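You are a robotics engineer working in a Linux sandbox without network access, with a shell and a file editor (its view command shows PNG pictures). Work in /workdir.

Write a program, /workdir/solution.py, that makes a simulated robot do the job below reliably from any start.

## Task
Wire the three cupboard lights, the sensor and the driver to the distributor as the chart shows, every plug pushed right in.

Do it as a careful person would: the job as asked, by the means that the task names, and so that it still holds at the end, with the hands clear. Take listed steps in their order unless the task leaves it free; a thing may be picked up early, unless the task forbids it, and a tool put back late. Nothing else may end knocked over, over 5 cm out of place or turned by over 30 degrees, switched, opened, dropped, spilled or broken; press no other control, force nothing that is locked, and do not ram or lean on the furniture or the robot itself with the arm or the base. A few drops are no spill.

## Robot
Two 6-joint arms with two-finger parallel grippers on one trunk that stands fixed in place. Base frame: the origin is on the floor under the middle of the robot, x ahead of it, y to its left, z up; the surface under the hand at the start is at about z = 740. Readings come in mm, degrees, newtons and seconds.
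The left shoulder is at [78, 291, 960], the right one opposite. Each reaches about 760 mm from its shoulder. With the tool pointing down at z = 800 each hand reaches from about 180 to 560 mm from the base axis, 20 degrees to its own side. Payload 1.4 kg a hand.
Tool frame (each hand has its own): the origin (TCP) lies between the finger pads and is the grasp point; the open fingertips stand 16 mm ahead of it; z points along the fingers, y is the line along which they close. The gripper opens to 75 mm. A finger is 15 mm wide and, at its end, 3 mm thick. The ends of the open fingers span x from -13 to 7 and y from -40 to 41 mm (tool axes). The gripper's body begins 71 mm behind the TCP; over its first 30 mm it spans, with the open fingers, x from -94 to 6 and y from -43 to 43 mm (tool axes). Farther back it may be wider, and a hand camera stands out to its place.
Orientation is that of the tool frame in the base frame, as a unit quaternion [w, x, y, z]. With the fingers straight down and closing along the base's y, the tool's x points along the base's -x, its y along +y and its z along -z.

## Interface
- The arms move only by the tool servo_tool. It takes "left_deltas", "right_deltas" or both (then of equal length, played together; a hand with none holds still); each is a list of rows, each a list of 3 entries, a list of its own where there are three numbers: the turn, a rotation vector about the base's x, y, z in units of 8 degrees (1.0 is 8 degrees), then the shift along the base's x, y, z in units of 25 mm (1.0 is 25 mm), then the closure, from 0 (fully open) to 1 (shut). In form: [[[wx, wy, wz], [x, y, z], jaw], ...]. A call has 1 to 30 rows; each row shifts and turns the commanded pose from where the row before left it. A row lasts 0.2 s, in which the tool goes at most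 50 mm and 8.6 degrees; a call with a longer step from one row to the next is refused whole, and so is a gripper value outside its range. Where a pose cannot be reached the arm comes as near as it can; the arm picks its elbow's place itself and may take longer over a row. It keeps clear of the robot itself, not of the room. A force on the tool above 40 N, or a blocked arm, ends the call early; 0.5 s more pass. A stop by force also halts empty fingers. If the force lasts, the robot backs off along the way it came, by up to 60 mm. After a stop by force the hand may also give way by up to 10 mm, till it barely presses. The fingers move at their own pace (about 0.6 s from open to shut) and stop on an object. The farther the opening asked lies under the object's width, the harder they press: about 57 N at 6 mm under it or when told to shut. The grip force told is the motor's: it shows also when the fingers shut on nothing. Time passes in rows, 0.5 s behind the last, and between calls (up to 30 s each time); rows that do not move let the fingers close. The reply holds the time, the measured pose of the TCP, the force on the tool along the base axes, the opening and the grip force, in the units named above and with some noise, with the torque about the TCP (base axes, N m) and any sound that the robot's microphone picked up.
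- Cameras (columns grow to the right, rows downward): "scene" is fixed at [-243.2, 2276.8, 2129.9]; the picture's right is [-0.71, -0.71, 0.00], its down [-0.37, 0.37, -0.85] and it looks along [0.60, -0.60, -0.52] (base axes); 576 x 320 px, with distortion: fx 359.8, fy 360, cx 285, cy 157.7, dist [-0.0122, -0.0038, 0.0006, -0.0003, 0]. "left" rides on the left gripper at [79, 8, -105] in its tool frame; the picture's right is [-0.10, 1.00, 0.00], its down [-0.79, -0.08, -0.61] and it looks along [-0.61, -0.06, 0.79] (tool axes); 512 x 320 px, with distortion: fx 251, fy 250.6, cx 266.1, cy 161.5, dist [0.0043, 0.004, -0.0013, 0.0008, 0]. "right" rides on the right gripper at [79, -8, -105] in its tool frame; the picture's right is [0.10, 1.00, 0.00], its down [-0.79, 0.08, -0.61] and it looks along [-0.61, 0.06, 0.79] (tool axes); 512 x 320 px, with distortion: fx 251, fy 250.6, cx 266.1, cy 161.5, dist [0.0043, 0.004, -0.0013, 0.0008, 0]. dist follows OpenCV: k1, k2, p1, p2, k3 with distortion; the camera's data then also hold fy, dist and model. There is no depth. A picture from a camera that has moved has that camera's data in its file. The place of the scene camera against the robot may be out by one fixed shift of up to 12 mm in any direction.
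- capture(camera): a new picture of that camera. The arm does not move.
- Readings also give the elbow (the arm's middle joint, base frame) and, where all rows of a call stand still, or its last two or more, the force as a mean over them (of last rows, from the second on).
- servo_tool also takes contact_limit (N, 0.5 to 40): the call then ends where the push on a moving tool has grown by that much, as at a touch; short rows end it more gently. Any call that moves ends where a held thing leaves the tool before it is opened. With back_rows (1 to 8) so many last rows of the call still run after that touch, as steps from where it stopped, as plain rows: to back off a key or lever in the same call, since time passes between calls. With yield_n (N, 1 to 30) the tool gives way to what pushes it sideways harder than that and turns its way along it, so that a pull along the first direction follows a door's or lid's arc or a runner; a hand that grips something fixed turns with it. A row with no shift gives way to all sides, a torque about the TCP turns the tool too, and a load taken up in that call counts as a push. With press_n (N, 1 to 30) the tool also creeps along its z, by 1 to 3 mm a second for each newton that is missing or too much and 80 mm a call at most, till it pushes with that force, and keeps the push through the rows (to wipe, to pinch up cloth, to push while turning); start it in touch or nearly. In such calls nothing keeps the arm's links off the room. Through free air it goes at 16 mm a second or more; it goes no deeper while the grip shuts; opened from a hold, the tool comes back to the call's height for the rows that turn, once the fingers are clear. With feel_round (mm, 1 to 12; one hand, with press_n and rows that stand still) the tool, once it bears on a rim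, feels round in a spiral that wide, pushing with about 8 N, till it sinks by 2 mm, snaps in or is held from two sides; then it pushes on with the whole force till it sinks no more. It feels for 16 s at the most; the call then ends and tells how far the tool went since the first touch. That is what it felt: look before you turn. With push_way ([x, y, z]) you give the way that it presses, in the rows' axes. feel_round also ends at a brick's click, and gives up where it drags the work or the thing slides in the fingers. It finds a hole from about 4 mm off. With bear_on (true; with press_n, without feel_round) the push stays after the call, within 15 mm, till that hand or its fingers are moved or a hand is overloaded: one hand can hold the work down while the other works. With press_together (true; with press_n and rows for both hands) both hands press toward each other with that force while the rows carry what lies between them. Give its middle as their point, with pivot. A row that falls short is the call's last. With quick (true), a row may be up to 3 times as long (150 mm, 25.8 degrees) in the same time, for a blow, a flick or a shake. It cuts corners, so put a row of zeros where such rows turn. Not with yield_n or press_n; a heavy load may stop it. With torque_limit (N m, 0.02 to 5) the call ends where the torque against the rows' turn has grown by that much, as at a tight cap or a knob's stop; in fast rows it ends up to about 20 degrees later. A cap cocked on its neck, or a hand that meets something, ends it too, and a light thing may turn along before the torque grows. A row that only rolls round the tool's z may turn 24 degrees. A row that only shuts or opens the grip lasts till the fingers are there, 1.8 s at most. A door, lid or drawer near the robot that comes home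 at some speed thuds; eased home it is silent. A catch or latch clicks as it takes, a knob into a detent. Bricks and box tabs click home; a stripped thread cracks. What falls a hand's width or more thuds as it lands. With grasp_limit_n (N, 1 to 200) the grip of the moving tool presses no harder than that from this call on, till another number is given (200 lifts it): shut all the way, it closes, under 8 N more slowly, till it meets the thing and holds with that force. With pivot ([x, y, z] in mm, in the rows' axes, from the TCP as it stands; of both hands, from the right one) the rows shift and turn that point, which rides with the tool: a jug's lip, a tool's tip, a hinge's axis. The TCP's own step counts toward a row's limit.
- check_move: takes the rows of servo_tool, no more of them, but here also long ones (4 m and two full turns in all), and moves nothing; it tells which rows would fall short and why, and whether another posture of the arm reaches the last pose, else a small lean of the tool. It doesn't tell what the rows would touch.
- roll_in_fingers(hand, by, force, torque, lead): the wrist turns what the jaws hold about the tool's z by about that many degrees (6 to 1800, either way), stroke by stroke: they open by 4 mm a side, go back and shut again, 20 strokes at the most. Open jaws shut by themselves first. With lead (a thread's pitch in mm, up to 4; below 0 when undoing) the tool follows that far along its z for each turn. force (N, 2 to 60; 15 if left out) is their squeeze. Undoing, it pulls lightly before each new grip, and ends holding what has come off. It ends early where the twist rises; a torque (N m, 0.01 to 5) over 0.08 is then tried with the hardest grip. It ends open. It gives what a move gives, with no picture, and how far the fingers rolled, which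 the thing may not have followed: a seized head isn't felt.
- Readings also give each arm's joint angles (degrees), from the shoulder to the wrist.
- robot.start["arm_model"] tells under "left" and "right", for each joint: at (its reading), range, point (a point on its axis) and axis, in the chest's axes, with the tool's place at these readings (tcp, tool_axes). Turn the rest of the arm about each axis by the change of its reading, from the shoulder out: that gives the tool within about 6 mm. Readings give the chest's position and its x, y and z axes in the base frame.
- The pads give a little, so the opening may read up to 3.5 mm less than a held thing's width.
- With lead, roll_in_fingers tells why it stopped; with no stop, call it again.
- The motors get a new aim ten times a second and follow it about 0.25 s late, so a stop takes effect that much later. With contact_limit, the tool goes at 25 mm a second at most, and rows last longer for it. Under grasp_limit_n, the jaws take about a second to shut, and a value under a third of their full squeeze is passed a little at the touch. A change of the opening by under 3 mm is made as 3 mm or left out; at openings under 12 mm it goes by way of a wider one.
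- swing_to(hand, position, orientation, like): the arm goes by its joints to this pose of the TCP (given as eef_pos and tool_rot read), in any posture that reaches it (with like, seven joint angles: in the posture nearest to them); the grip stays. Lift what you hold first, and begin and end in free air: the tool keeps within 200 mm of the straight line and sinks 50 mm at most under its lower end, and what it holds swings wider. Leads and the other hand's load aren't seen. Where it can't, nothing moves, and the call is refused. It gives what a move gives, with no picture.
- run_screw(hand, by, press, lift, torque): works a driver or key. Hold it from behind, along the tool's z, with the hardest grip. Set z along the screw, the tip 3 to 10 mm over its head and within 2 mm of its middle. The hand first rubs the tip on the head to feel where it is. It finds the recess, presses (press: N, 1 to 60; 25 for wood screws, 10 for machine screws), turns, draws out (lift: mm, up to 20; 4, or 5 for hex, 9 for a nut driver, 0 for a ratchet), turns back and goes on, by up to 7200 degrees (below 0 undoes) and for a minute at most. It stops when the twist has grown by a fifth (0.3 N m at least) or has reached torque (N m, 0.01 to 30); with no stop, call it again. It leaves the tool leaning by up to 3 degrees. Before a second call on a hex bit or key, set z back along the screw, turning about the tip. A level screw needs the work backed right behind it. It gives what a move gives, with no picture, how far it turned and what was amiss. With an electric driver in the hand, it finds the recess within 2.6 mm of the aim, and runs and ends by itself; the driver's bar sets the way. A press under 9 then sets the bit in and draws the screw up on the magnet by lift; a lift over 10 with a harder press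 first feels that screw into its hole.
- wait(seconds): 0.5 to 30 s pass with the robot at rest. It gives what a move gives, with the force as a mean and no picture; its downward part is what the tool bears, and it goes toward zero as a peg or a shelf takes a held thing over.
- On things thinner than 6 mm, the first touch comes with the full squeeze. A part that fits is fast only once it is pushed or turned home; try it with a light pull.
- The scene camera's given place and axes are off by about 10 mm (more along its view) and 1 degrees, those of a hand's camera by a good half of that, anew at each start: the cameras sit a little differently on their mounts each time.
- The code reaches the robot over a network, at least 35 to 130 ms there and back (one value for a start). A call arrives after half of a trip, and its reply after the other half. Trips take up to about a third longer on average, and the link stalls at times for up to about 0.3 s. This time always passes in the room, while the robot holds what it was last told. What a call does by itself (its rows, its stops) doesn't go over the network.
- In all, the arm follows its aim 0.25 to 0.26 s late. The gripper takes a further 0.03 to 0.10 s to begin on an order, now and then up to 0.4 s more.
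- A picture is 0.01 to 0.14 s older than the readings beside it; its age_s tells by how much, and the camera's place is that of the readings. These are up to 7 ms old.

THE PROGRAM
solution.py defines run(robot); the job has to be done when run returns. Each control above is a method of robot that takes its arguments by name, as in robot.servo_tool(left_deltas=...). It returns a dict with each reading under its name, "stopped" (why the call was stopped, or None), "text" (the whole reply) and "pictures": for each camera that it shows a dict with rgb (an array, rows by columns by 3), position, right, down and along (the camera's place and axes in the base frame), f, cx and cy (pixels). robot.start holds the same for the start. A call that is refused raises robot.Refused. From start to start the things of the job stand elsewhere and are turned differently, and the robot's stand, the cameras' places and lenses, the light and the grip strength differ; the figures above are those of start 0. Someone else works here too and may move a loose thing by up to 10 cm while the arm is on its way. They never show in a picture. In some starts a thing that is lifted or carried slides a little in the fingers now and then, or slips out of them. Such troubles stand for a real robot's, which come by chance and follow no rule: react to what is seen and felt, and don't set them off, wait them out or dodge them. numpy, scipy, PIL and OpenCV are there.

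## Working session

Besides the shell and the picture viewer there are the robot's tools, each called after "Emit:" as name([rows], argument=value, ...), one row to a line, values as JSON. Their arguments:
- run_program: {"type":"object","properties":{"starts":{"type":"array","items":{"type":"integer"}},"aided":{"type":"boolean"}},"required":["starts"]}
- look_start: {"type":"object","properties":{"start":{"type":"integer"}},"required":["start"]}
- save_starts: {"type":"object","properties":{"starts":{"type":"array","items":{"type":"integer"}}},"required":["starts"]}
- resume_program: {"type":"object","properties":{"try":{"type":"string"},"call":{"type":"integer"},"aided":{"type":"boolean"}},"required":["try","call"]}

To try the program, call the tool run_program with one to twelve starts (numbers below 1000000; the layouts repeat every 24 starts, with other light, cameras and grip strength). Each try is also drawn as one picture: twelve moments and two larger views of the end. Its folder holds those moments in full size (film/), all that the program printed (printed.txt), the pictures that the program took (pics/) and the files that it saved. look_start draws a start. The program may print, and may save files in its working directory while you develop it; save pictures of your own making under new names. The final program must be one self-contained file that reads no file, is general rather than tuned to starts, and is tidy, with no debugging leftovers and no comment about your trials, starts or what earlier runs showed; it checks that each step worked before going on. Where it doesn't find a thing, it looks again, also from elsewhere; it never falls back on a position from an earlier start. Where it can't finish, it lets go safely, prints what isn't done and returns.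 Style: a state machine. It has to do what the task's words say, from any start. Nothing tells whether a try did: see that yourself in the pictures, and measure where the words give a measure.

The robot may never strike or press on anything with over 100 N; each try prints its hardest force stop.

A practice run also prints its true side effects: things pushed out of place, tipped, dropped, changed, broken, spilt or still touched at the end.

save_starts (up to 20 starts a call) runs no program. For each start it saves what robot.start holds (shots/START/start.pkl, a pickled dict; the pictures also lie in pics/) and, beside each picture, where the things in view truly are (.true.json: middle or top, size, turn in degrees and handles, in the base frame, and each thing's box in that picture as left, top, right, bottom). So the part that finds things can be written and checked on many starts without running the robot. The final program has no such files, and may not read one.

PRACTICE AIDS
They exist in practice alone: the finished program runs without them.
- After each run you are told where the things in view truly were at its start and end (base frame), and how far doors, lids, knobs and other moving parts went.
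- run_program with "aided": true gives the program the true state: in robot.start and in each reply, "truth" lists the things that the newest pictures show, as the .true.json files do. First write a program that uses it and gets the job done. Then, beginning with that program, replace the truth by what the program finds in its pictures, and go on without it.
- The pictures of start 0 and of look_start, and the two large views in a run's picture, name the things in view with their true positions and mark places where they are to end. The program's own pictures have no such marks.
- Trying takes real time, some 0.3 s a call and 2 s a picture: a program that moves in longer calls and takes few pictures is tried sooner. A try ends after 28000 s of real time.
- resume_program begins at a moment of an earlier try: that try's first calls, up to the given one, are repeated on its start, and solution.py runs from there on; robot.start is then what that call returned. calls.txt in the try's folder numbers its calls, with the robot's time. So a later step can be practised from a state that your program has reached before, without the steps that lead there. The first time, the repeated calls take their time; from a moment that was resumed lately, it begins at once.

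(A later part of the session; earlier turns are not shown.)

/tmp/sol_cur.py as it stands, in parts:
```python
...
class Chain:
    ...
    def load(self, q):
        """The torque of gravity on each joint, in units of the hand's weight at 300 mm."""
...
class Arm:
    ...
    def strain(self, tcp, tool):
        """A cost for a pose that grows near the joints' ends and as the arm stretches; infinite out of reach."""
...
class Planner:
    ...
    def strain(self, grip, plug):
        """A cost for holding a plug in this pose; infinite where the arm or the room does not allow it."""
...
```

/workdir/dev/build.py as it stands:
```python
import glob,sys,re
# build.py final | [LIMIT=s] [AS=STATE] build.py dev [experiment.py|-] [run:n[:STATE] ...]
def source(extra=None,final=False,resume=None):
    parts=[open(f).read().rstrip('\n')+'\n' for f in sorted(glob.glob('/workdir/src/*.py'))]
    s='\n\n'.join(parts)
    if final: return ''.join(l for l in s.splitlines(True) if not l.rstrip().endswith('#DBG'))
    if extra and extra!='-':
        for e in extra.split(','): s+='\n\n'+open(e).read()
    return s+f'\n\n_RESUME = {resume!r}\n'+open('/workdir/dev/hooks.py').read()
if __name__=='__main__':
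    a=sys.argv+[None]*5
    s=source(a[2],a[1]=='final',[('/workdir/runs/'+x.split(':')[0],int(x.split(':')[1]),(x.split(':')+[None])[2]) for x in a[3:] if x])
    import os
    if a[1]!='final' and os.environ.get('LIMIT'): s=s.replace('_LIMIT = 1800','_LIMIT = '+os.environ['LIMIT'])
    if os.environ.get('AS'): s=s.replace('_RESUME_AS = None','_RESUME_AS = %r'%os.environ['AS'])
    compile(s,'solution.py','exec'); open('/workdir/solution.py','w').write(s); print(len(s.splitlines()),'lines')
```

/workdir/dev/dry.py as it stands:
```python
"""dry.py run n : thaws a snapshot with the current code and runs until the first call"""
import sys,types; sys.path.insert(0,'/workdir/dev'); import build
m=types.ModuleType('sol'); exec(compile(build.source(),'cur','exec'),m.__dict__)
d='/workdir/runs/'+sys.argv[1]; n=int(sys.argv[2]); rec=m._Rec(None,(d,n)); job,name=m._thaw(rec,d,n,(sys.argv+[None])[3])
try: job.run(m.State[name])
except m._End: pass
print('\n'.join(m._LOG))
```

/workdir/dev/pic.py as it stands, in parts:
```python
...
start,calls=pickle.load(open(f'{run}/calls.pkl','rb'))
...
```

View /workdir/view/b.png

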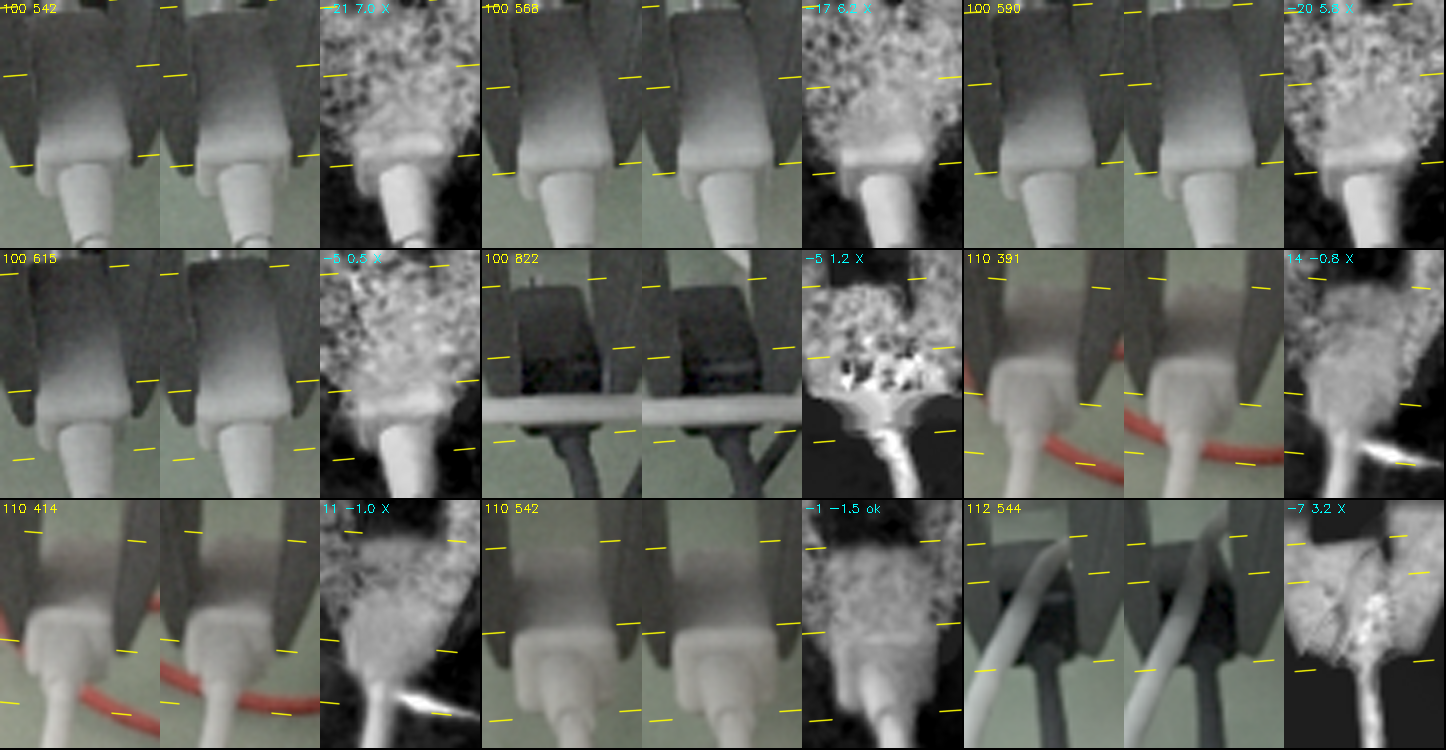

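```bash
cd /workdir
LIMIT=2000 python3 dev/build.py dev && python3 dev/dry.py 025_start113 799 2>&1 | tail -5
```

```text
2237 lines
[799 1314s] == CHOOSE
[799 1314s] margin inf [13. 68. 61. 68. 66. 68. 61. 68. 66. 19. 50. 66. 61. 61. 13.]
[799 1314s] plan black [-50. 142.] -29 to 139.0 left cost 0.2 z [ 0.43837115  0.         -0.89879405]   along -3 roll 0 goal None
[799 1314s] == INSPECT
```

Emit:
run_program(starts=[120,121,124,126,128,130,132,138,139,140,141,142])

```text
start 120: the program ran to its end; ended at 1010 s after 560 calls; force stops 0; side effects: none; picture: runs/028_start120/film.png
truly, at the start (base frame, mm): white lead middle [280.0, 91.0, 742.0]; white plug middle [305.0, 326.0, 746.0], turned -90.0 degrees; white plug middle [257.0, -144.0, 746.0], turned 74.0 degrees; white lead middle [370.0, 23.0, 742.0]; white plug middle [359.0, 259.0, 746.0], turned -43.0 degrees; white plug middle [378.0, -213.0, 746.0], turned 49.0 degrees; white lead middle [387.0, 132.0, 742.0]; white plug middle [361.0, 367.0, 746.0], turned -106.0 degrees; white plug middle [412.0, -103.0, 746.0], turned 77.0 degrees; black lead middle [470.0, 166.0, 743.0]; black plug middle [469.0, 319.0, 746.0], turned -112.0 degrees; black plug middle [469.0, 12.0, 746.0], turned 101.0 degrees; red lead middle [401.0, -192.0, 747.0]; red plug middle [294.0, -222.0, 746.0], turned -170.0 degrees
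truly, at the end (base frame, mm): white lead middle [327.0, 128.0, 747.0]; white plug middle [348.0, 334.0, 746.0], turned -46.0 degrees; white lead middle [410.0, 169.0, 748.0]; white plug middle [361.0, 371.0, 746.0], turned 7.0 degrees; black lead middle [392.0, 230.0, 744.0]; black plug middle [458.0, 344.0, 746.0], turned -143.0 degrees; red lead middle [388.0, -119.0, 747.0]; blue rag middle [38.0, -629.0, 843.0], its own corners [[143.0, -509.0, 843.0], [-75.0, -523.0, 844.0], [-62.0, -742.0, 843.0], [155.0, -729.0, 844.0]], 100% lying open
Could not pick up the plug: something lies under the fingers.
Could not pick up the plug: something lies under the fingers.
Could not pick up the plug: the right arm was stopped: out of reach.
Could not pick up the plug: the right arm was stopped: out of reach.
Could not pick up the plug: the right arm was stopped: out of reach.
Could not pick up the plug: the right arm was stopped: out of reach.
Could not pick up the plug: the right arm was stopped: out of reach.
Could not pick up the plug: the right arm was stopped: out of reach.
Could not pick up the plug: the right arm was stopped: out of reach.
Not done: these plugs are not right in: white, white, white, black, black, red.

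start 121: the program ran to its end; ended at 1384 s after 778 calls; force stops 0; side effects: none; picture: runs/028_start121/film.png
truly, at the start (base frame, mm): white lead middle [303.0, 142.0, 742.0]; white plug middle [313.0, 377.0, 746.0], turned -88.0 degrees; white plug middle [304.0, -93.0, 746.0], turned 80.0 degrees; white lead middle [297.0, 76.0, 743.0]; white plug middle [355.0, 299.0, 746.0], turned -122.0 degrees; white plug middle [266.0, -149.0, 746.0], turned 58.0 degrees; white lead middle [411.0, 118.0, 742.0]; white plug middle [441.0, 352.0, 746.0], turned -110.0 degrees; white plug middle [379.0, -117.0, 746.0], turned 61.0 degrees; black lead middle [419.0, 73.0, 744.0]; black plug middle [402.0, 224.0, 746.0], turned -88.0 degrees; black plug middle [424.0, -79.0, 746.0], turned 136.0 degrees; red lead middle [410.0, -192.0, 747.0]; red plug middle [306.0, -226.0, 746.0], turned 56.0 degrees; manifold leaflet middle [709.0, -160.0, 873.0], turned 90.0 degrees
truly, at the end (base frame, mm): white lead middle [372.0, 167.0, 752.0]; white plug middle [468.0, 325.0, 771.0], turned 1.0 degrees; white plug middle [468.0, 12.0, 771.0], turned 64.0 degrees; white lead middle [349.0, -101.0, 751.0]; white plug middle [468.0, -20.0, 771.0], turned 49.0 degrees; white plug middle [468.0, -195.0, 770.0], turned -11.0 degrees; white lead middle [418.0, 158.0, 759.0]; white plug middle [468.0, 241.0, 771.0], turned -91.0 degrees; white plug middle [468.0, 75.0, 771.0], turned 75.0 degrees; black lead middle [381.0, 106.0, 759.0]; black plug middle [390.0, 177.0, 747.0], turned -64.0 degrees; black plug middle [470.0, 108.0, 771.0], turned 90.0 degrees; red lead middle [418.0, -160.0, 747.0]; red plug middle [427.0, -102.0, 746.0], turned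 -34.0 degrees; blue rag middle [38.0, -629.0, 843.0], its own corners [[143.0, -509.0, 843.0], [-75.0, -523.0, 844.0], [-62.0, -742.0, 843.0], [155.0, -729.0, 844.0]], 100% lying open
Could not pick up the plug: the right arm was stopped: out of reach.
Could not pick up the plug: the right arm was stopped: out of reach.
Could not pick up the plug: the right arm was stopped: out of reach.
Could not pick up the plug: the right arm was stopped: out of reach.
Could not pick up the plug: the right arm was stopped: out of reach.
Could not pick up the plug: the right arm was stopped: out of reach.
Could not pick up the plug: the right arm was stopped: out of reach.
Could not pick up the plug: the right arm was stopped: out of reach.
Could not plug it in: the plug does not go home.
Not done: these plugs are not right in: black, red.

start 124: the program ran to its end; ended at 1548 s after 944 calls; force stops 0; side effects: none; picture: runs/028_start124/film.png
truly, at the start (base frame, mm): white lead middle [325.0, 50.0, 742.0]; white plug middle [318.0, 287.0, 746.0], turned -82.0 degrees; white plug middle [333.0, -186.0, 746.0], turned 81.0 degrees; white lead middle [455.0, 22.0, 742.0]; white plug middle [399.0, 251.0, 746.0], turned -91.0 degrees; white plug middle [507.0, -207.0, 746.0], turned 92.0 degrees; white lead middle [488.0, -18.0, 743.0]; white plug middle [511.0, 217.0, 746.0], turned -141.0 degrees; white plug middle [446.0, -249.0, 746.0], turned 157.0 degrees; black lead middle [484.0, -7.0, 744.0]; black plug middle [460.0, 141.0, 746.0], turned 20.0 degrees; black plug middle [453.0, -154.0, 746.0], turned 56.0 degrees; red lead middle [465.0, -236.0, 747.0]; red plug middle [367.0, -247.0, 746.0], turned 75.0 degrees
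truly, at the end (base frame, mm): white lead middle [398.0, -151.0, 753.0]; white plug middle [518.0, -70.0, 771.0], turned 27.0 degrees; white plug middle [518.0, -245.0, 770.0], turned 16.0 degrees; white lead middle [464.0, 87.0, 755.0]; white plug middle [518.0, -38.0, 771.0], turned 177.0 degrees; white lead middle [480.0, 94.0, 754.0]; white plug middle [518.0, 191.0, 770.0], turned -20.0 degrees; white plug middle [518.0, 26.0, 771.0], turned 6.0 degrees; black lead middle [437.0, 92.0, 757.0]; black plug middle [520.0, 117.0, 771.0], turned -79.0 degrees; black plug middle [520.0, 58.0, 771.0], turned -2.0 degrees; red lead middle [482.0, -95.0, 756.0]; red plug middle [518.0, -102.0, 770.0], turned -93.0 degrees; blue rag middle [88.0, -679.0, 843.0], its own corners [[192.0, -559.0, 843.0], [-25.0, -573.0, 844.0], [-13.0, -792.0, 843.0], [205.0, -779.0, 844.0]], 100% lying open
Could not plug it in: the plug does not go home.
Could not pick up the plug: something lies under the fingers.
Could not pick up the plug: something lies under the fingers.
Could not pick up the plug: something lies under the fingers.
Could not pick up the plug: something lies under the fingers.
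Done: all nine plugs are in.

start 126: the program ran to its end; ended at 1158 s after 711 calls; force stops 0; side effects: none; picture: runs/028_start126/film.png
truly, at the start (base frame, mm): white lead middle [373.0, 156.0, 743.0]; white plug middle [443.0, 379.0, 746.0], turned -77.0 degrees; white plug middle [307.0, -68.0, 747.0], turned 81.0 degrees; white lead middle [312.0, 76.0, 742.0]; white plug middle [355.0, -155.0, 746.0], turned 77.0 degrees; white lead middle [370.0, 151.0, 743.0]; white plug middle [366.0, 386.0, 746.0], turned -83.0 degrees; white plug middle [366.0, -84.0, 746.0], turned 77.0 degrees; black lead middle [440.0, 36.0, 743.0]; black plug middle [471.0, 187.0, 746.0], turned -124.0 degrees; black plug middle [407.0, -114.0, 746.0], turned 89.0 degrees; red lead middle [434.0, -202.0, 747.0]; red plug middle [351.0, -254.0, 746.0], turned 44.0 degrees
truly, at the end (base frame, mm): white lead middle [392.0, 148.0, 753.0]; white plug middle [468.0, 76.0, 771.0], turned 33.0 degrees; white lead middle [349.0, -106.0, 752.0]; white plug middle [468.0, -20.0, 771.0], turned 45.0 degrees; white plug middle [468.0, -195.0, 771.0], turned -12.0 degrees; white lead middle [375.0, 172.0, 752.0]; white plug middle [468.0, 12.0, 771.0], turned 60.0 degrees; black lead middle [387.0, 143.0, 759.0]; black plug middle [470.0, 167.0, 771.0], turned -88.0 degrees; black plug middle [470.0, 108.0, 771.0], turned 66.0 degrees; red lead middle [405.0, -89.0, 758.0]; red plug middle [468.0, -52.0, 771.0], turned -33.0 degrees; blue rag middle [38.0, -629.0, 843.0], its own corners [[143.0, -509.0, 843.0], [-75.0, -523.0, 844.0], [-62.0, -742.0, 843.0], [155.0, -729.0, 844.0]], 100% lying open
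Could not read the chart: no two readings agree.
Could not read the chart: no two readings agree.
Could not read the chart: no two readings agree.
Could not read the chart: no two readings agree.
Done: all nine plugs are in.

start 128: the program ran to its end; ended at 1196 s after 711 calls; force stops 0; side effects: none; picture: runs/028_start128/film.png
truly, at the start (base frame, mm): white lead middle [289.0, 161.0, 742.0]; white plug middle [315.0, -74.0, 746.0], turned 86.0 degrees; white lead middle [424.0, 43.0, 742.0]; white plug middle [472.0, 272.0, 746.0], turned -86.0 degrees; white plug middle [383.0, -189.0, 746.0], turned 61.0 degrees; white lead middle [350.0, 140.0, 742.0]; white plug middle [311.0, 373.0, 746.0], turned -102.0 degrees; white plug middle [389.0, -93.0, 746.0], turned 81.0 degrees; black lead middle [441.0, 185.0, 744.0]; black plug middle [418.0, 336.0, 746.0], turned -7.0 degrees; black plug middle [465.0, 33.0, 746.0], turned 45.0 degrees; red lead middle [412.0, -188.0, 747.0]; red plug middle [315.0, -198.0, 746.0], turned 51.0 degrees; wiring chart middle [740.0, 308.0, 872.0], turned -91.0 degrees
truly, at the end (base frame, mm): white lead middle [348.0, -106.0, 753.0]; white plug middle [468.0, -20.0, 771.0], turned -65.0 degrees; white plug middle [468.0, -195.0, 771.0], turned -51.0 degrees; white lead middle [443.0, 136.0, 764.0]; white plug middle [468.0, 76.0, 771.0], turned 37.0 degrees; white lead middle [374.0, 171.0, 752.0]; white plug middle [468.0, 12.0, 771.0], turned -14.0 degrees; black lead middle [385.0, 142.0, 758.0]; black plug middle [469.0, 167.0, 771.0], turned -143.0 degrees; black plug middle [470.0, 108.0, 771.0], turned -53.0 degrees; red lead middle [405.0, -87.0, 757.0]; red plug middle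 [468.0, -52.0, 771.0], turned -143.0 degrees; blue rag middle [38.0, -629.0, 843.0], its own corners [[143.0, -509.0, 843.0], [-75.0, -523.0, 844.0], [-62.0, -742.0, 843.0], [155.0, -729.0, 844.0]], 100% lying open
Done: all nine plugs are in.

start 130: the program ran to its end; ended at 189 s after 149 calls; force stops 0; side effects: none; picture: runs/028_start130/film.png
truly, at the start (base frame, mm): white lead middle [291.0, 89.0, 742.0]; white plug middle [302.0, 325.0, 746.0], turned -86.0 degrees; white plug middle [282.0, -147.0, 746.0], turned 77.0 degrees; white lead middle [337.0, 51.0, 742.0]; white plug middle [351.0, 287.0, 746.0], turned -102.0 degrees; white plug middle [325.0, -185.0, 746.0], turned 67.0 degrees; white lead middle [460.0, 168.0, 742.0]; white plug middle [446.0, 403.0, 746.0], turned -109.0 degrees; white plug middle [473.0, -68.0, 746.0], turned 77.0 degrees; black lead middle [457.0, 40.0, 744.0]; black plug middle [471.0, 193.0, 747.0], turned -93.0 degrees; black plug middle [438.0, -113.0, 746.0], turned 173.0 degrees; red lead middle [425.0, -253.0, 747.0]; red plug middle [338.0, -296.0, 746.0], turned 16.0 degrees; manifold leaflet middle [709.0, -210.0, 873.0], turned 90.0 degrees
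truly, at the end (base frame, mm): white lead middle [291.0, 89.0, 742.0]; white plug middle [302.0, 325.0, 746.0], turned -86.0 degrees; white plug middle [282.0, -147.0, 746.0], turned 77.0 degrees; white lead middle [337.0, 51.0, 742.0]; white plug middle [351.0, 287.0, 746.0], turned -102.0 degrees; white plug middle [325.0, -185.0, 746.0], turned 67.0 degrees; white lead middle [460.0, 168.0, 742.0]; white plug middle [446.0, 403.0, 746.0], turned -109.0 degrees; white plug middle [473.0, -68.0, 746.0], turned 77.0 degrees; black lead middle [457.0, 40.0, 744.0]; black plug middle [471.0, 193.0, 747.0], turned -93.0 degrees; black plug middle [438.0, -113.0, 746.0], turned 173.0 degrees; red lead middle [425.0, -253.0, 747.0]; red plug middle [338.0, -296.0, 746.0], turned 16.0 degrees; blue rag middle [38.0, -679.0, 843.0], its own corners [[142.0, -559.0, 843.0], [-75.0, -573.0, 844.0], [-63.0, -792.0, 843.0], [155.0, -779.0, 844.0]], 100% lying open
Could not read the chart: no two readings agree.
Could not read the chart: no two readings agree.
Could not read the chart: no two readings agree.
Could not read the chart: no two readings agree.
Could not read the chart: no two readings agree.
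Could not read the chart: no two readings agree.
Could not read the chart: no two readings agree.
Could not read the chart: no two readings agree.
Could not read the chart: no two readings agree.
Not done: nothing is wired.

start 132: the program ran to its end; ended at 1226 s after 714 calls; force stops 0; side effects: none; picture: runs/028_start132/film.png
truly, at the start (base frame, mm): white lead middle [311.0, 198.0, 742.0]; white plug middle [311.0, 434.0, 746.0], turned -89.0 degrees; white plug middle [315.0, -37.0, 746.0], turned 80.0 degrees; white lead middle [301.0, 101.0, 743.0]; white plug middle [334.0, 333.0, 746.0], turned 167.0 degrees; white plug middle [274.0, -133.0, 746.0], turned 73.0 degrees; white lead middle [401.0, 166.0, 742.0]; white plug middle [404.0, 402.0, 746.0], turned -112.0 degrees; white plug middle [398.0, -70.0, 746.0], turned 72.0 degrees; black lead middle [456.0, 103.0, 743.0]; black plug middle [442.0, 256.0, 746.0], turned -107.0 degrees; black plug middle [468.0, -50.0, 746.0], turned 106.0 degrees; red lead middle [436.0, -198.0, 747.0]; red plug middle [359.0, -231.0, 746.0], turned 40.0 degrees; manifold leaflet middle [709.0, -160.0, 873.0], turned 90.0 degrees
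truly, at the end (base frame, mm): white lead middle [372.0, 168.0, 751.0]; white plug middle [468.0, 12.0, 771.0], turned 85.0 degrees; white lead middle [349.0, -101.0, 752.0]; white plug middle [468.0, -20.0, 771.0], turned 33.0 degrees; white plug middle [468.0, -195.0, 771.0], turned 40.0 degrees; white lead middle [411.0, 165.0, 752.0]; white plug middle [468.0, 241.0, 770.0], turned 12.0 degrees; white plug middle [468.0, 76.0, 771.0], turned -6.0 degrees; black lead middle [388.0, 144.0, 757.0]; black plug middle [470.0, 167.0, 771.0], turned 145.0 degrees; black plug middle [470.0, 108.0, 771.0], turned 54.0 degrees; red lead middle [405.0, -92.0, 756.0]; red plug middle [468.0, -52.0, 770.0], turned 4.0 degrees; blue rag middle [38.0, -629.0, 843.0], its own corners [[142.0, -509.0, 843.0], [-75.0, -523.0, 844.0], [-63.0, -742.0, 843.0], [155.0, -729.0, 844.0]], 100% lying open
Could not pick up the plug: the fingers did not close on the plug alone.
Done: all nine plugs are in.

start 138: the program ran to its end; ended at 978 s after 617 calls; force stops 0; side effects: none; picture: runs/028_start138/film.png
truly, at the start (base frame, mm): white lead middle [330.0, 192.0, 743.0]; white plug middle [336.0, 428.0, 746.0], turned 180.0 degrees; white plug middle [327.0, -43.0, 746.0], turned 117.0 degrees; white lead middle [306.0, 107.0, 742.0]; white plug middle [343.0, 339.0, 746.0], turned -161.0 degrees; white plug middle [282.0, -128.0, 746.0], turned 63.0 degrees; white lead middle [429.0, 124.0, 742.0]; white plug middle [448.0, 360.0, 746.0], turned -119.0 degrees; white plug middle [411.0, -111.0, 746.0], turned 63.0 degrees; black lead middle [440.0, 106.0, 743.0]; black plug middle [450.0, 259.0, 746.0], turned 141.0 degrees; black plug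 middle [426.0, -47.0, 746.0], turned -113.0 degrees; red lead middle [438.0, -192.0, 747.0]; red plug middle [361.0, -211.0, 746.0], turned 52.0 degrees; blue rag middle [38.0, -629.0, 843.0], its own corners [[142.0, -509.0, 843.0], [-75.0, -523.0, 844.0], [-63.0, -742.0, 843.0], [155.0, -729.0, 844.0]], 100% lying open
truly, at the end (base frame, mm): white lead middle [373.0, 160.0, 755.0]; white plug middle [468.0, 325.0, 771.0], turned -22.0 degrees; white plug middle [468.0, 12.0, 771.0], turned -1.0 degrees; white lead middle [368.0, -68.0, 752.0]; white plug middle [468.0, -20.0, 771.0], turned -91.0 degrees; white plug middle [468.0, -195.0, 771.0], turned -10.0 degrees; white lead middle [352.0, 176.0, 751.0]; white plug middle [468.0, 241.0, 771.0], turned 17.0 degrees; white plug middle [468.0, 76.0, 771.0], turned 30.0 degrees; black lead middle [394.0, 153.0, 755.0]; black plug middle [470.0, 167.0, 771.0], turned 133.0 degrees; black plug middle [470.0, 108.0, 771.0], turned 78.0 degrees; red lead middle [405.0, -88.0, 754.0]; red plug middle [468.0, -52.0, 771.0], turned -48.0 degrees; blue rag middle [38.0, -629.0, 843.0], its own corners [[142.0, -509.0, 843.0], [-75.0, -523.0, 844.0], [-63.0, -742.0, 843.0], [155.0, -729.0, 844.0]], 100% lying open
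Done: all nine plugs are in.

start 139: the program ran to its end; ended at 1093 s after 677 calls; force stops 0; side effects: none; picture: runs/028_start139/film.png
truly, at the start (base frame, mm): white lead middle [279.0, 34.0, 742.0]; white plug middle [289.0, 270.0, 746.0], turned -86.0 degrees; white plug middle [270.0, -203.0, 746.0], turned 77.0 degrees; white lead middle [327.0, 133.0, 742.0]; white plug middle [297.0, 368.0, 746.0], turned -91.0 degrees; white plug middle [357.0, -101.0, 746.0], turned 78.0 degrees; white lead middle [372.0, 131.0, 742.0]; white plug middle [335.0, 365.0, 746.0], turned -102.0 degrees; white plug middle [409.0, -102.0, 746.0], turned 82.0 degrees; black lead middle [431.0, 107.0, 743.0]; black plug middle [414.0, 260.0, 746.0], turned -106.0 degrees; black plug middle [446.0, -46.0, 746.0], turned 107.0 degrees; red lead middle [428.0, -204.0, 747.0]; red plug middle [345.0, -248.0, 746.0], turned 21.0 degrees; manifold leaflet middle [709.0, -160.0, 873.0], turned 90.0 degrees
truly, at the end (base frame, mm): white lead middle [348.0, -106.0, 752.0]; white plug middle [468.0, -20.0, 771.0], turned 21.0 degrees; white plug middle [468.0, -195.0, 771.0], turned 26.0 degrees; white lead middle [372.0, 169.0, 752.0]; white plug middle [468.0, 325.0, 771.0], turned -63.0 degrees; white plug middle [468.0, 12.0, 771.0], turned -2.0 degrees; white lead middle [410.0, 159.0, 751.0]; white plug middle [468.0, 241.0, 771.0], turned 3.0 degrees; white plug middle [468.0, 75.0, 771.0], turned -149.0 degrees; black lead middle [388.0, 143.0, 758.0]; black plug middle [470.0, 167.0, 771.0], turned 131.0 degrees; black plug middle [470.0, 108.0, 771.0], turned -28.0 degrees; red lead middle [407.0, -99.0, 757.0]; red plug middle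 [468.0, -52.0, 771.0], turned 110.0 degrees; blue rag middle [38.0, -629.0, 843.0], its own corners [[142.0, -509.0, 843.0], [-75.0, -523.0, 844.0], [-63.0, -742.0, 843.0], [155.0, -729.0, 844.0]], 100% lying open
Done: all nine plugs are in.

start 140: the program ran to its end; ended at 1274 s after 818 calls; force stops 0; side effects: none; picture: runs/028_start140/film.png
truly, at the start (base frame, mm): white lead middle [331.0, 200.0, 742.0]; white plug middle [336.0, 436.0, 746.0], turned -76.0 degrees; white plug middle [332.0, -36.0, 746.0], turned 78.0 degrees; white lead middle [400.0, 99.0, 743.0]; white plug middle [349.0, 328.0, 746.0], turned -65.0 degrees; white plug middle [468.0, -125.0, 746.0], turned 47.0 degrees; white lead middle [440.0, 130.0, 742.0]; white plug middle [466.0, 363.0, 746.0], turned -109.0 degrees; white plug middle [406.0, -101.0, 746.0], turned 57.0 degrees; black lead middle [465.0, 117.0, 743.0]; black plug middle [467.0, 271.0, 746.0], turned -113.0 degrees; black plug middle [460.0, -36.0, 746.0], turned 98.0 degrees; red lead middle [414.0, -187.0, 747.0]; red plug middle [319.0, -194.0, 746.0], turned 66.0 degrees; blue rag middle [38.0, -629.0, 843.0], its own corners [[142.0, -509.0, 843.0], [-75.0, -523.0, 844.0], [-63.0, -742.0, 843.0], [155.0, -729.0, 844.0]], 100% lying open
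truly, at the end (base frame, mm): white lead middle [348.0, -108.0, 752.0]; white plug middle [468.0, -20.0, 771.0], turned 51.0 degrees; white plug middle [468.0, -195.0, 770.0], turned -11.0 degrees; white lead middle [393.0, 166.0, 750.0]; white plug middle [468.0, 11.0, 771.0], turned 34.0 degrees; white lead middle [427.0, 147.0, 754.0]; white plug middle [468.0, 76.0, 771.0], turned 145.0 degrees; black lead middle [387.0, 142.0, 758.0]; black plug middle [470.0, 167.0, 771.0], turned -165.0 degrees; black plug middle [470.0, 108.0, 771.0], turned -60.0 degrees; red lead middle [452.0, -39.0, 765.0]; red plug middle [468.0, -52.0, 771.0], turned -166.0 degrees; blue rag middle [38.0, -629.0, 843.0], its own corners [[142.0, -509.0, 843.0], [-75.0, -523.0, 844.0], [-63.0, -742.0, 843.0], [155.0, -729.0, 844.0]], 100% lying open
Could not read the chart: no two readings agree.
Could not pick up the plug: something lies under the fingers.
Could not pick up the plug: something lies under the fingers.
Could not plug it in: the plug does not go home.
Done: all nine plugs are in.

start 141: the program ran to its end; ended at 937 s after 531 calls; force stops 0; side effects: none; picture: runs/028_start141/film.png
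truly, at the start (base frame, mm): white lead middle [279.0, 136.0, 742.0]; white plug middle [301.0, 371.0, 746.0], turned -89.0 degrees; white plug middle [258.0, -99.0, 746.0], turned 74.0 degrees; white lead middle [319.0, 99.0, 742.0]; white plug middle [334.0, 335.0, 746.0], turned -102.0 degrees; white plug middle [305.0, -136.0, 746.0], turned 67.0 degrees; white lead middle [380.0, 45.0, 742.0]; white plug middle [381.0, 281.0, 746.0], turned -111.0 degrees; white plug middle [378.0, -191.0, 746.0], turned 72.0 degrees; black lead middle [442.0, 26.0, 743.0]; black plug middle [414.0, 176.0, 746.0], turned -102.0 degrees; black plug middle [467.0, -126.0, 746.0], turned 111.0 degrees; red lead middle [429.0, -204.0, 747.0]; red plug middle [344.0, -252.0, 746.0], turned 27.0 degrees; manifold leaflet middle [709.0, -160.0, 873.0], turned 90.0 degrees
truly, at the end (base frame, mm): white lead middle [342.0, 167.0, 748.0]; white plug middle [342.0, 391.0, 746.0], turned -11.0 degrees; white lead middle [423.0, 122.0, 748.0]; white plug middle [370.0, 300.0, 746.0], turned 48.0 degrees; black lead middle [350.0, 185.0, 744.0]; black plug middle [406.0, 279.0, 747.0], turned -158.0 degrees; red lead middle [431.0, -178.0, 747.0]; red plug middle [426.0, -140.0, 746.0], turned -48.0 degrees; blue rag middle [38.0, -629.0, 843.0], its own corners [[143.0, -509.0, 843.0], [-75.0, -523.0, 844.0], [-62.0, -742.0, 843.0], [155.0, -729.0, 844.0]], 100% lying open
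Could not pick up the plug: something lies under the fingers.
Could not draw the plug away from the board: the fingers did not keep it.
Could not pick up the plug: something lies under the fingers.
Could not pick up the plug: the right arm was stopped: out of reach.
Could not pick up the plug: the right arm was stopped: out of reach.
Could not pick up the plug: the right arm was stopped: out of reach.
Could not pick up the plug: the right arm was stopped: out of reach.
Could not pick up the plug: the right arm was stopped: out of reach.
Could not pick up the plug: the right arm was stopped: out of reach.
Not done: these plugs are not right in: white, white, white, black, black, red.

start 142: the program ran to its end; ended at 1049 s after 663 calls; force stops 0; side effects: none; picture: runs/028_start142/film.png
truly, at the start (base frame, mm): white lead middle [263.0, 122.0, 742.0]; white plug middle [273.0, -115.0, 746.0], turned 82.0 degrees; white lead middle [333.0, 88.0, 742.0]; white plug middle [354.0, 323.0, 746.0], turned -104.0 degrees; white plug middle [314.0, -148.0, 746.0], turned 66.0 degrees; white lead middle [386.0, 77.0, 742.0]; white plug middle [385.0, 314.0, 746.0], turned -111.0 degrees; white plug middle [386.0, -159.0, 746.0], turned 73.0 degrees; black lead middle [455.0, 147.0, 743.0]; black plug middle [472.0, 300.0, 746.0], turned -119.0 degrees; black plug middle [435.0, -5.0, 746.0], turned 94.0 degrees; red lead middle [435.0, -194.0, 747.0]; red plug middle [356.0, -220.0, 746.0], turned 50.0 degrees; wiring chart middle [710.0, 292.0, 872.0], turned -82.0 degrees
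truly, at the end (base frame, mm): white lead middle [348.0, -106.0, 752.0]; white plug middle [468.0, -20.0, 771.0], turned -28.0 degrees; white plug middle [468.0, -195.0, 770.0], turned -20.0 degrees; white lead middle [372.0, 169.0, 752.0]; white plug middle [468.0, 12.0, 771.0], turned -3.0 degrees; white lead middle [424.0, 123.0, 752.0]; white plug middle [468.0, 76.0, 771.0], turned 19.0 degrees; black lead middle [388.0, 144.0, 756.0]; black plug middle [471.0, 167.0, 771.0], turned 104.0 degrees; black plug middle [470.0, 108.0, 771.0], turned -30.0 degrees; red lead middle [405.0, -86.0, 757.0]; red plug middle [468.0, -52.0, 771.0], turned 13.0 degrees; blue rag middle [38.0, -629.0, 843.0], its own corners [[142.0, -509.0, 843.0], [-75.0, -523.0, 844.0], [-63.0, -742.0, 843.0], [155.0, -729.0, 844.0]], 100% lying open
Done: all nine plugs are in.
```

```bash
cd /workdir
for s in 120 121 141; do echo "--- $s"; grep -B9 -m2 "out of reach" runs/028_start$s/log.txt | grep -v settle | cut -c1-200 | tail -12; done
python3 - <<'EOF'
import pickle
for s in (120,121,141):
    st,c=pickle.load(open(f'/workdir/runs/028_start{s}/calls.pkl','rb'))
    ks=[i for i,x in enumerate(c) if not isinstance(x[2],str) and 'out of reach' in x[2]['text']]
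    print(s,[k+1 for k in ks]); r=c[ks[0]][2]; print(r['text'][:420]); print(r['right_joint angles'], r['right_eef_pos'],len(c[ks[0]][1].get('right_deltas',[])))
EOF
```

```text
--- 120
[413 682s] TROUBLE PICK the right arm was stopped: out of reach
--
[432 706s] scan black 2 [([-27.0, 315.0], 32, 1.4, 0.8), ([-28.0, 94.0], -18, 1.2, 1.0)]
[432 706s] scan red 1 [([-68.0, -108.0], -2, 1.7, 1.6)]
[432 706s] == CHOOSE
[432 706s] margin 118.39807212691073 [69. 69. 69.  9. 69. 69.  7. 68. 63. 69. 68.  9. 68. 69. 68.]
[432 706s] plan white [-228. -230.] -41 to -223.0 right cost 6.7 z [ 0.17 -0.   -0.98] rev  along -7 roll 0.0 goal ([-168.0, -230.0], -41)
[432 706s] == INSPECT
[435 722s] inspect [(array([1.5 , 0.43, 0.  ]), 0.0, 1.99, 1.31)]
[435 722s] plan white [-227. -231.] -41 to -223.0 right cost 6.7 z [ 0.17 -0.   -0.98] rev  along -7 roll 0.0 goal ([-167.0, -231.0], -41)
[435 722s] == PICK
[437 731s] TROUBLE PICK the right arm was stopped: out of reach
--- 121
[307 507s] TROUBLE PICK the right arm was stopped: out of reach
--
[326 532s] scan black 2 [([-70.0, 161.0], 76, 1.5, 1.4), ([-119.0, 103.0], 38, 1.2, 1.1)]
[326 532s] scan red 1 [([-54.0, -131.0], 48, 1.7, 1.8)]
[326 532s] == CHOOSE
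[326 532s] margin 102.98205369748467 [61. 66.  8. 68. 68. 61. 61. 61. 12. 66. 12. 66. 65. 68. 66.]
[326 532s] plan white [-225. -222.] -36 to -223.0 right cost 6.8 z [ 0.17 -0.   -0.98] rev  along -7 roll 0.0 goal ([-165.0, -202.0], -36)
[326 532s] == INSPECT
[329 548s] inspect [(array([-1.3,  1.9,  0. ]), 0.0, 1.98, 1.31)]
[329 548s] plan white [-225. -220.] -36 to -223.0 right cost 6.8 z [ 0.17 -0.   -0.98] rev  along -7 roll 0.0 goal ([-165.0, -220.0], -36)
[329 548s] == PICK
[331 556s] TROUBLE PICK the right arm was stopped: out of reach
--- 141
[403 668s] TROUBLE PICK the right arm was stopped: out of reach
--
[422 693s] scan black 2 [([-78.0, 251.0], 20, 1.5, 1.4), ([-38.0, 97.0], 11, 1.2, 1.0)]
[422 693s] scan red 1 [([-56.0, -169.0], 58, 1.7, 1.3)]
[422 693s] == CHOOSE
[422 693s] margin 121.93675329263505 [69. 69. 70.  4. 53. 69.  7. 69. 69. 69. 69. 10. 70. 69. 70.]
[422 693s] plan white [-226. -193.] -32 to -223.0 right cost 6.9 z [ 0.17 -0.   -0.98] rev  along -7 roll 0.0 goal ([-146.0, -173.0], -32)
[422 693s] == INSPECT
[426 710s] inspect [(array([0.21, 1.81, 0.  ]), 0.0, 2.02, 1.17)]
[426 710s] plan white [-224. -191.] -32 to -223.0 right cost 6.9 z [ 0.17 -0.   -0.98] rev  along -7 roll 0.0 goal ([-144.0, -171.0], -32)
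[426 710s] == PICK
[428 718s] TROUBLE PICK the right arm was stopped: out of reach
120 [413, 437, 461, 485, 509, 533, 557]
t: 681.9
left_eef_pos: [234.4, 437.2, 1000.3]
left_tool_rot: [0.011, -0.267, 0.964, 0.017]
left_ft_force: [0.7, -0.7, -2.1]
left_ft_torque: [0.03, 0.0, -0.02]
left_finger_gap: 0.0
left_grasp_force: 43.4
left_joint angles: [-36.2, -3.0, 0.0, 102.7, 78.5, 91.4, -5.2]
left_elbow: [64.8, 304.3, 1224.0]
right_eef_pos: [244.6, -187.3, 828.5]
right_tool_rot: [-0.002, 0.937, -0.341, 0.07]
right_ft_force: [0.9, -0.5, 1.8]
rig
[48.8, -4.5, 0.0, 148.2, 33.2, 97.4, -91.4] [244.6, -187.3, 828.5] 5
121 [307, 331, 355, 379, 403, 427, 451, 488]
t: 506.8
left_eef_pos: [235.9, 431.8, 1001.3]
left_tool_rot: [0.008, -0.254, 0.967, 0.021]
left_ft_force: [0.6, -0.3, -1.0]
left_ft_torque: [-0.02, -0.01, 0.01]
left_finger_gap: 0.0
left_grasp_force: 44.8
left_joint angles: [-34.4, -3.3, 0.0, 102.7, 78.9, 92.0, -5.0]
left_elbow: [64.0, 303.1, 1223.9]
right_eef_pos: [251.4, -186.1, 828.0]
right_tool_rot: [0.028, 0.951, -0.3, 0.076]
right_ft_force: [1.1, 0.7, 1.0]
righ
[49.1, -1.3, 0.0, 145.9, 35.0, 99.3, -95.9] [251.4, -186.1, 828.0] 5
141 [403, 428, 453, 478, 503, 528]
t: 668.1
left_eef_pos: [233.4, 431.2, 1002.8]
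left_tool_rot: [0.01, -0.248, 0.969, -0.005]
left_ft_force: [0.6, 0.7, -0.5]
left_ft_torque: [0.0, 0.0, 0.0]
left_finger_gap: 0.0
left_grasp_force: 41.6
left_joint angles: [-36.3, -3.1, 0.0, 102.2, 80.0, 89.1, -7.5]
left_elbow: [65.1, 303.0, 1224.0]
right_eef_pos: [246.0, -153.5, 828.4]
right_tool_rot: [0.001, 0.956, -0.283, 0.074]
right_ft_force: [0.6, -1.2, 1.7]
right_f
[54.6, 0.5, 0.0, 143.6, 33.3, 98.1, -92.6] [246.0, -153.5, 828.4] 5
```

```bash
cd /workdir && cat src/f_chart.py; for s in 130 126 140; do grep "chart" runs/028_start$s/log.txt | cut -c1-90 | head -12 | tr '\n' ';'; echo; done; grep -h "\] chart" runs/02[58]*/log.txt | awk '{print $4}' | sort | uniq -c
```

```text
# ----------------------------------------------------------------------------------------------------------------
# The chart: five rows, each a coloured label, a line, a dot and the name of a terminal
# ----------------------------------------------------------------------------------------------------------------

CHART_FOOT, CHART_LEAN = 138.0, 33.0
DIGITS = "1234"


def tint(log_rgb, paper):
    """The typical colour of some pixels against that of white paper, without their brightness."""
    colour = np.median(log_rgb, 0) - paper
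    return colour - colour.mean()


def find_dots(ink):
    """The (row, column) of the chart's five dots in a picture of it at 1 mm a pixel, or None."""
    above, below = [np.roll(blur(ink, 1.5), shift, 0) for shift in (-14, 14)]
    dots = cv2.dilate(cv2.erode(ink, disc(4)) - np.maximum(above, below), disc(2))
    best, found = 0.15, None
    for pitch, slant in itertools.product(np.arange(40.0, 51.0), np.arange(-6.0, 7.0)):
        offsets = np.outer(np.arange(-2, 3), (pitch, slant)).astype(int)
        weakest = np.min([np.roll(dots, -offset, (0, 1)) for offset in offsets], 0)[105:-105, 250:-60]
        if weakest.max() > best:
            best, found = weakest.max(), offsets + np.unravel_index(weakest.argmax(), weakest.shape) + (105, 250)
    return found


def read_digit(window, prints):
    """The digit whose print on the distributor looks like this part of the chart, or None."""
    likeness = [max(cv2.matchTemplate(window, cv2.resize(digit, None, fx=scale, fy=scale), cv2.TM_CCOEFF_NORMED).max()
                    for scale in (0.62, 0.68, 0.74)) for digit in prints]
    second, first = np.sort(likeness)[-2:]
    note("   digit", np.round(likeness, 2))  #DBG
    return DIGITS[np.argmax(likeness)] if first > 0.65 and first > second + 0.08 else None


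def read_chart(view, board, views):
    """The terminal for each lamp as this view shows the chart, or None. The other views show the boxes' tops."""
    up = board.axes @ frame(0.0, 90.0 - CHART_LEAN)[:, 0]
    grid = Grid(board.place(CHART_FOOT, 540.0, TABLE) + 350.0 * up, -up, -board.axes[:, 1], (380, 520))
    colour, seen = view.sample(grid.points())
    grey = colour.mean(2)
    ink = (blur(cv2.dilate(grey, disc(14)), 5.0) - grey) * seen
    dots = find_dots(ink)
    if dots is None:
        return None
    along = np.arange(-140.0, -25.0)
    slope = max(np.arange(-0.15, 0.15, 0.005), key=lambda rise: lookup(
        blur(ink, 1.5), dots[:, 1:] + along, dots[:, :1] + rise * along).mean())
    paper = np.median(np.vstack([colour[row - 15:row + 15, column + 50:column + 70].reshape(-1, 3)
                                 for row, column in dots[:3]]), 0)
    along, across = np.meshgrid(np.arange(-250, -160), np.arange(-13, 14))
    labels = []
    for row, column in dots:
        cells = ((row + slope * along + across).astype(int).clip(0, len(grey) - 1), (column + along).clip(0))
        labels.append(tint(colour[cells][seen[cells]], paper) if seen[cells].mean() > 0.25 else np.zeros(3))

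    def top(ahead, left, shape):
        return mosaic(views, board.plan(ahead, left, BOX_TOP, shape, 0.5).points())[0]

    prints = [top(34.0, TERMINALS[digit] + 11.0, (56, 44)).mean(2) for digit in DIGITS]
    white = np.median(top(54.0, 90.0, (100, 360)).reshape(-1, 3), 0)
    wiring = {}
    for lamp in LAMPS:
        label = tint(top(20.0, lamp + 26.0, (30, 104)).reshape(-1, 3), white)
        alike = [each @ label / (max(norm(each), 0.12) * max(norm(label), 0.1)) for each in labels]
        note("   lamp", lamp, np.round(alike, 2), label)  #DBG
        row, column = dots[np.argmax(alike)]
        window = np.s_[max(row - 26, 0):row + 27, column + 8:column + 54]
        if max(alike) < 0.75 or seen[window].mean() < 0.95:
            return None
        wiring[lamp] = read_digit(grey[window], prints)
    return wiring if len(set(wiring.values()) - {None}) == len(LAMPS) else None
[69 100s] chart None;[71 102s] chart None;[73 104s] chart None;[75 107s] chart None;[78 110s] chart None;[80 111s] chart None;[82 114s] chart None;[84 116s] chart None;[87 120s] chart None;[89 121s] chart None;[91 124s] chart None;[93 126s] chart None;
[66 102s] chart None;[68 104s] chart None;[70 106s] chart None;[72 109s] chart None;[75 112s] chart None;[77 114s] chart None;[79 117s] chart None;[81 119s] chart None;[84 123s] chart None;[86 125s] chart {297.0: '3', 213.0: '1', -223.0: '4'};[88 127s] chart None;[90 130s] chart None;
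[69 97s] chart None;[71 98s] chart {297.0: '3', 213.0: '1', -223.0: '4'};[73 101s] chart None;[75 103s] chart None;[78 106s] chart {297.0: '3', 213.0: '1', -223.0: '4'};[80 108s] chart {297.0: '3', 213.0: '1', -223.0: '4'};
     56 None
     48 {297.0:
```

```bash
cd /workdir && python3 - <<'EOF'
import pickle
for s in (120,):
    st,c=pickle.load(open(f'/workdir/runs/028_start{s}/calls.pkl','rb'))
    r=c[412][2]; t=r['text']; print(t[t.index('chest position'):]); print(c[412][1]); print([l for l in t.splitlines() if 'reach' in l])
    print(st['arm_model']['right']['range'])
    r=c[411][2]; print(r['right_joint angles'], r['right_eef_pos'])
EOF
grep -B12 -m3 "\] chart" runs/028_start130/log.txt | grep -A30 "== CHART" | cut -c1-120; grep -B6 -m3 "\] chart" runs/028_start126/log.txt | grep -A30 "== CHART" | cut -c1-120; python3 dev/pic.py 028_start130 1 3 69-75 78 80; cp view/a.png view/c.png;  python3 dev/pic.py 028_start126 1 3 66-72 86; python3 -c "
import cv2,numpy as np
cv2.imwrite('/workdir/view/a.png',np.vstack([cv2.imread('/workdir/view/c.png'),cv2.imread('/workdir/view/a.png')[:322]]))"
```

```text
chest position: [-0.0, -0.0, 960.0]
chest axes: [[1.0, 0.0, 0.0], [0.0, 1.0, 0.0], [0.0, 0.0, 1.0]]
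{'right_deltas': [[[0.001315437769865876, -0.017807283100770878, -0.0023734353686131054], [-0.014056495402746805, 0.012249819895262136, -0.30812621899991427], 0.7066666666666667], [[0.00331026160084895, -0.03584058638071325, -0.004769207057234626], [-0.03472641576224987, 0.01673214204563692, -0.6114405061992375], 0.7066666666666667], [[0.004175372018006127, -0.036108864544888736, -0.004799578957591114], [-0.03450505596741096, 0.016798354072286657, -0.610428361881377], 0.7066666666666667], [[0.0026587080838458826, -0.019966115258036734, -0.002652794441561382], [-0.015610968230944308, 0.013223654007465484, -0.3372430764898718], 0.7066666666666667], [[0.001263375248006257, -0.00907449683187364, -0.0012088295253749597], [-0.01074477464025449, 0.001584065316867509, -0.15118580850653415], 0.7066666666666667]]}
["right hand out of reach, approached as far as the arm can: row 1 (row 1: the arm would meet the robot's body; short by 7.0 mm and 0.0 degrees)"]
[[-148.0, 173.0], [-88.0, 118.0], [0.0, 0.0], [2.0, 175.0], [-88.0, 88.0], [2.0, 178.0], [-118.0, 118.0]]
[48.8, -4.5, 0.0, 148.2, 33.2, 97.4, -91.4] [244.7, -187.3, 828.5]
[67 96s] == CHART
[69 100s]    lamp 297.0 [ 1.   -0.9   0.18  0.12  0.12] [-0.23  0.02  0.21]
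[69 100s]    digit [0.79 0.76 0.92 0.8 ]
[69 100s]    lamp 213.0 [-0.9   1.    0.25 -0.13 -0.12] [ 0.3   0.16 -0.47]
[69 100s]    digit [0.87 0.73 0.81 0.79]
[69 100s]    lamp -223.0 [ 0.05  0.42  0.99 -0.06 -0.02] [-0.09  0.21 -0.11]
[69 100s]    digit [0.66 0.57 0.67 0.94]
[69 100s] chart None
[71 102s]    lamp 297.0 [ 1.   -0.9   0.17  0.07  0.11] [-0.23  0.02  0.21]
[71 102s]    digit [0.77 0.77 0.93 0.79]
[71 102s]    lamp 213.0 [-0.9   1.    0.25 -0.07 -0.11] [ 0.3   0.16 -0.47]
[71 102s]    digit [0.86 0.7  0.82 0.8 ]
[71 102s]    lamp -223.0 [ 0.03  0.41  0.99 -0.01 -0.02] [-0.09  0.21 -0.11]
[71 102s]    digit [0.66 0.59 0.67 0.95]
[71 102s] chart None
[73 104s]    lamp 297.0 [ 1.   -0.9   0.19  0.12  0.12] [-0.23  0.02  0.21]
[73 104s]    digit [0.78 0.78 0.92 0.79]
[73 104s]    lamp 213.0 [-0.89  1.    0.23 -0.12 -0.12] [ 0.3   0.16 -0.47]
[73 104s]    digit [0.88 0.71 0.83 0.79]
[73 104s]    lamp -223.0 [ 0.06  0.43  0.98 -0.01 -0.02] [-0.09  0.21 -0.11]
[73 104s]    digit [0.66 0.6  0.67 0.94]
[73 104s] chart None
```

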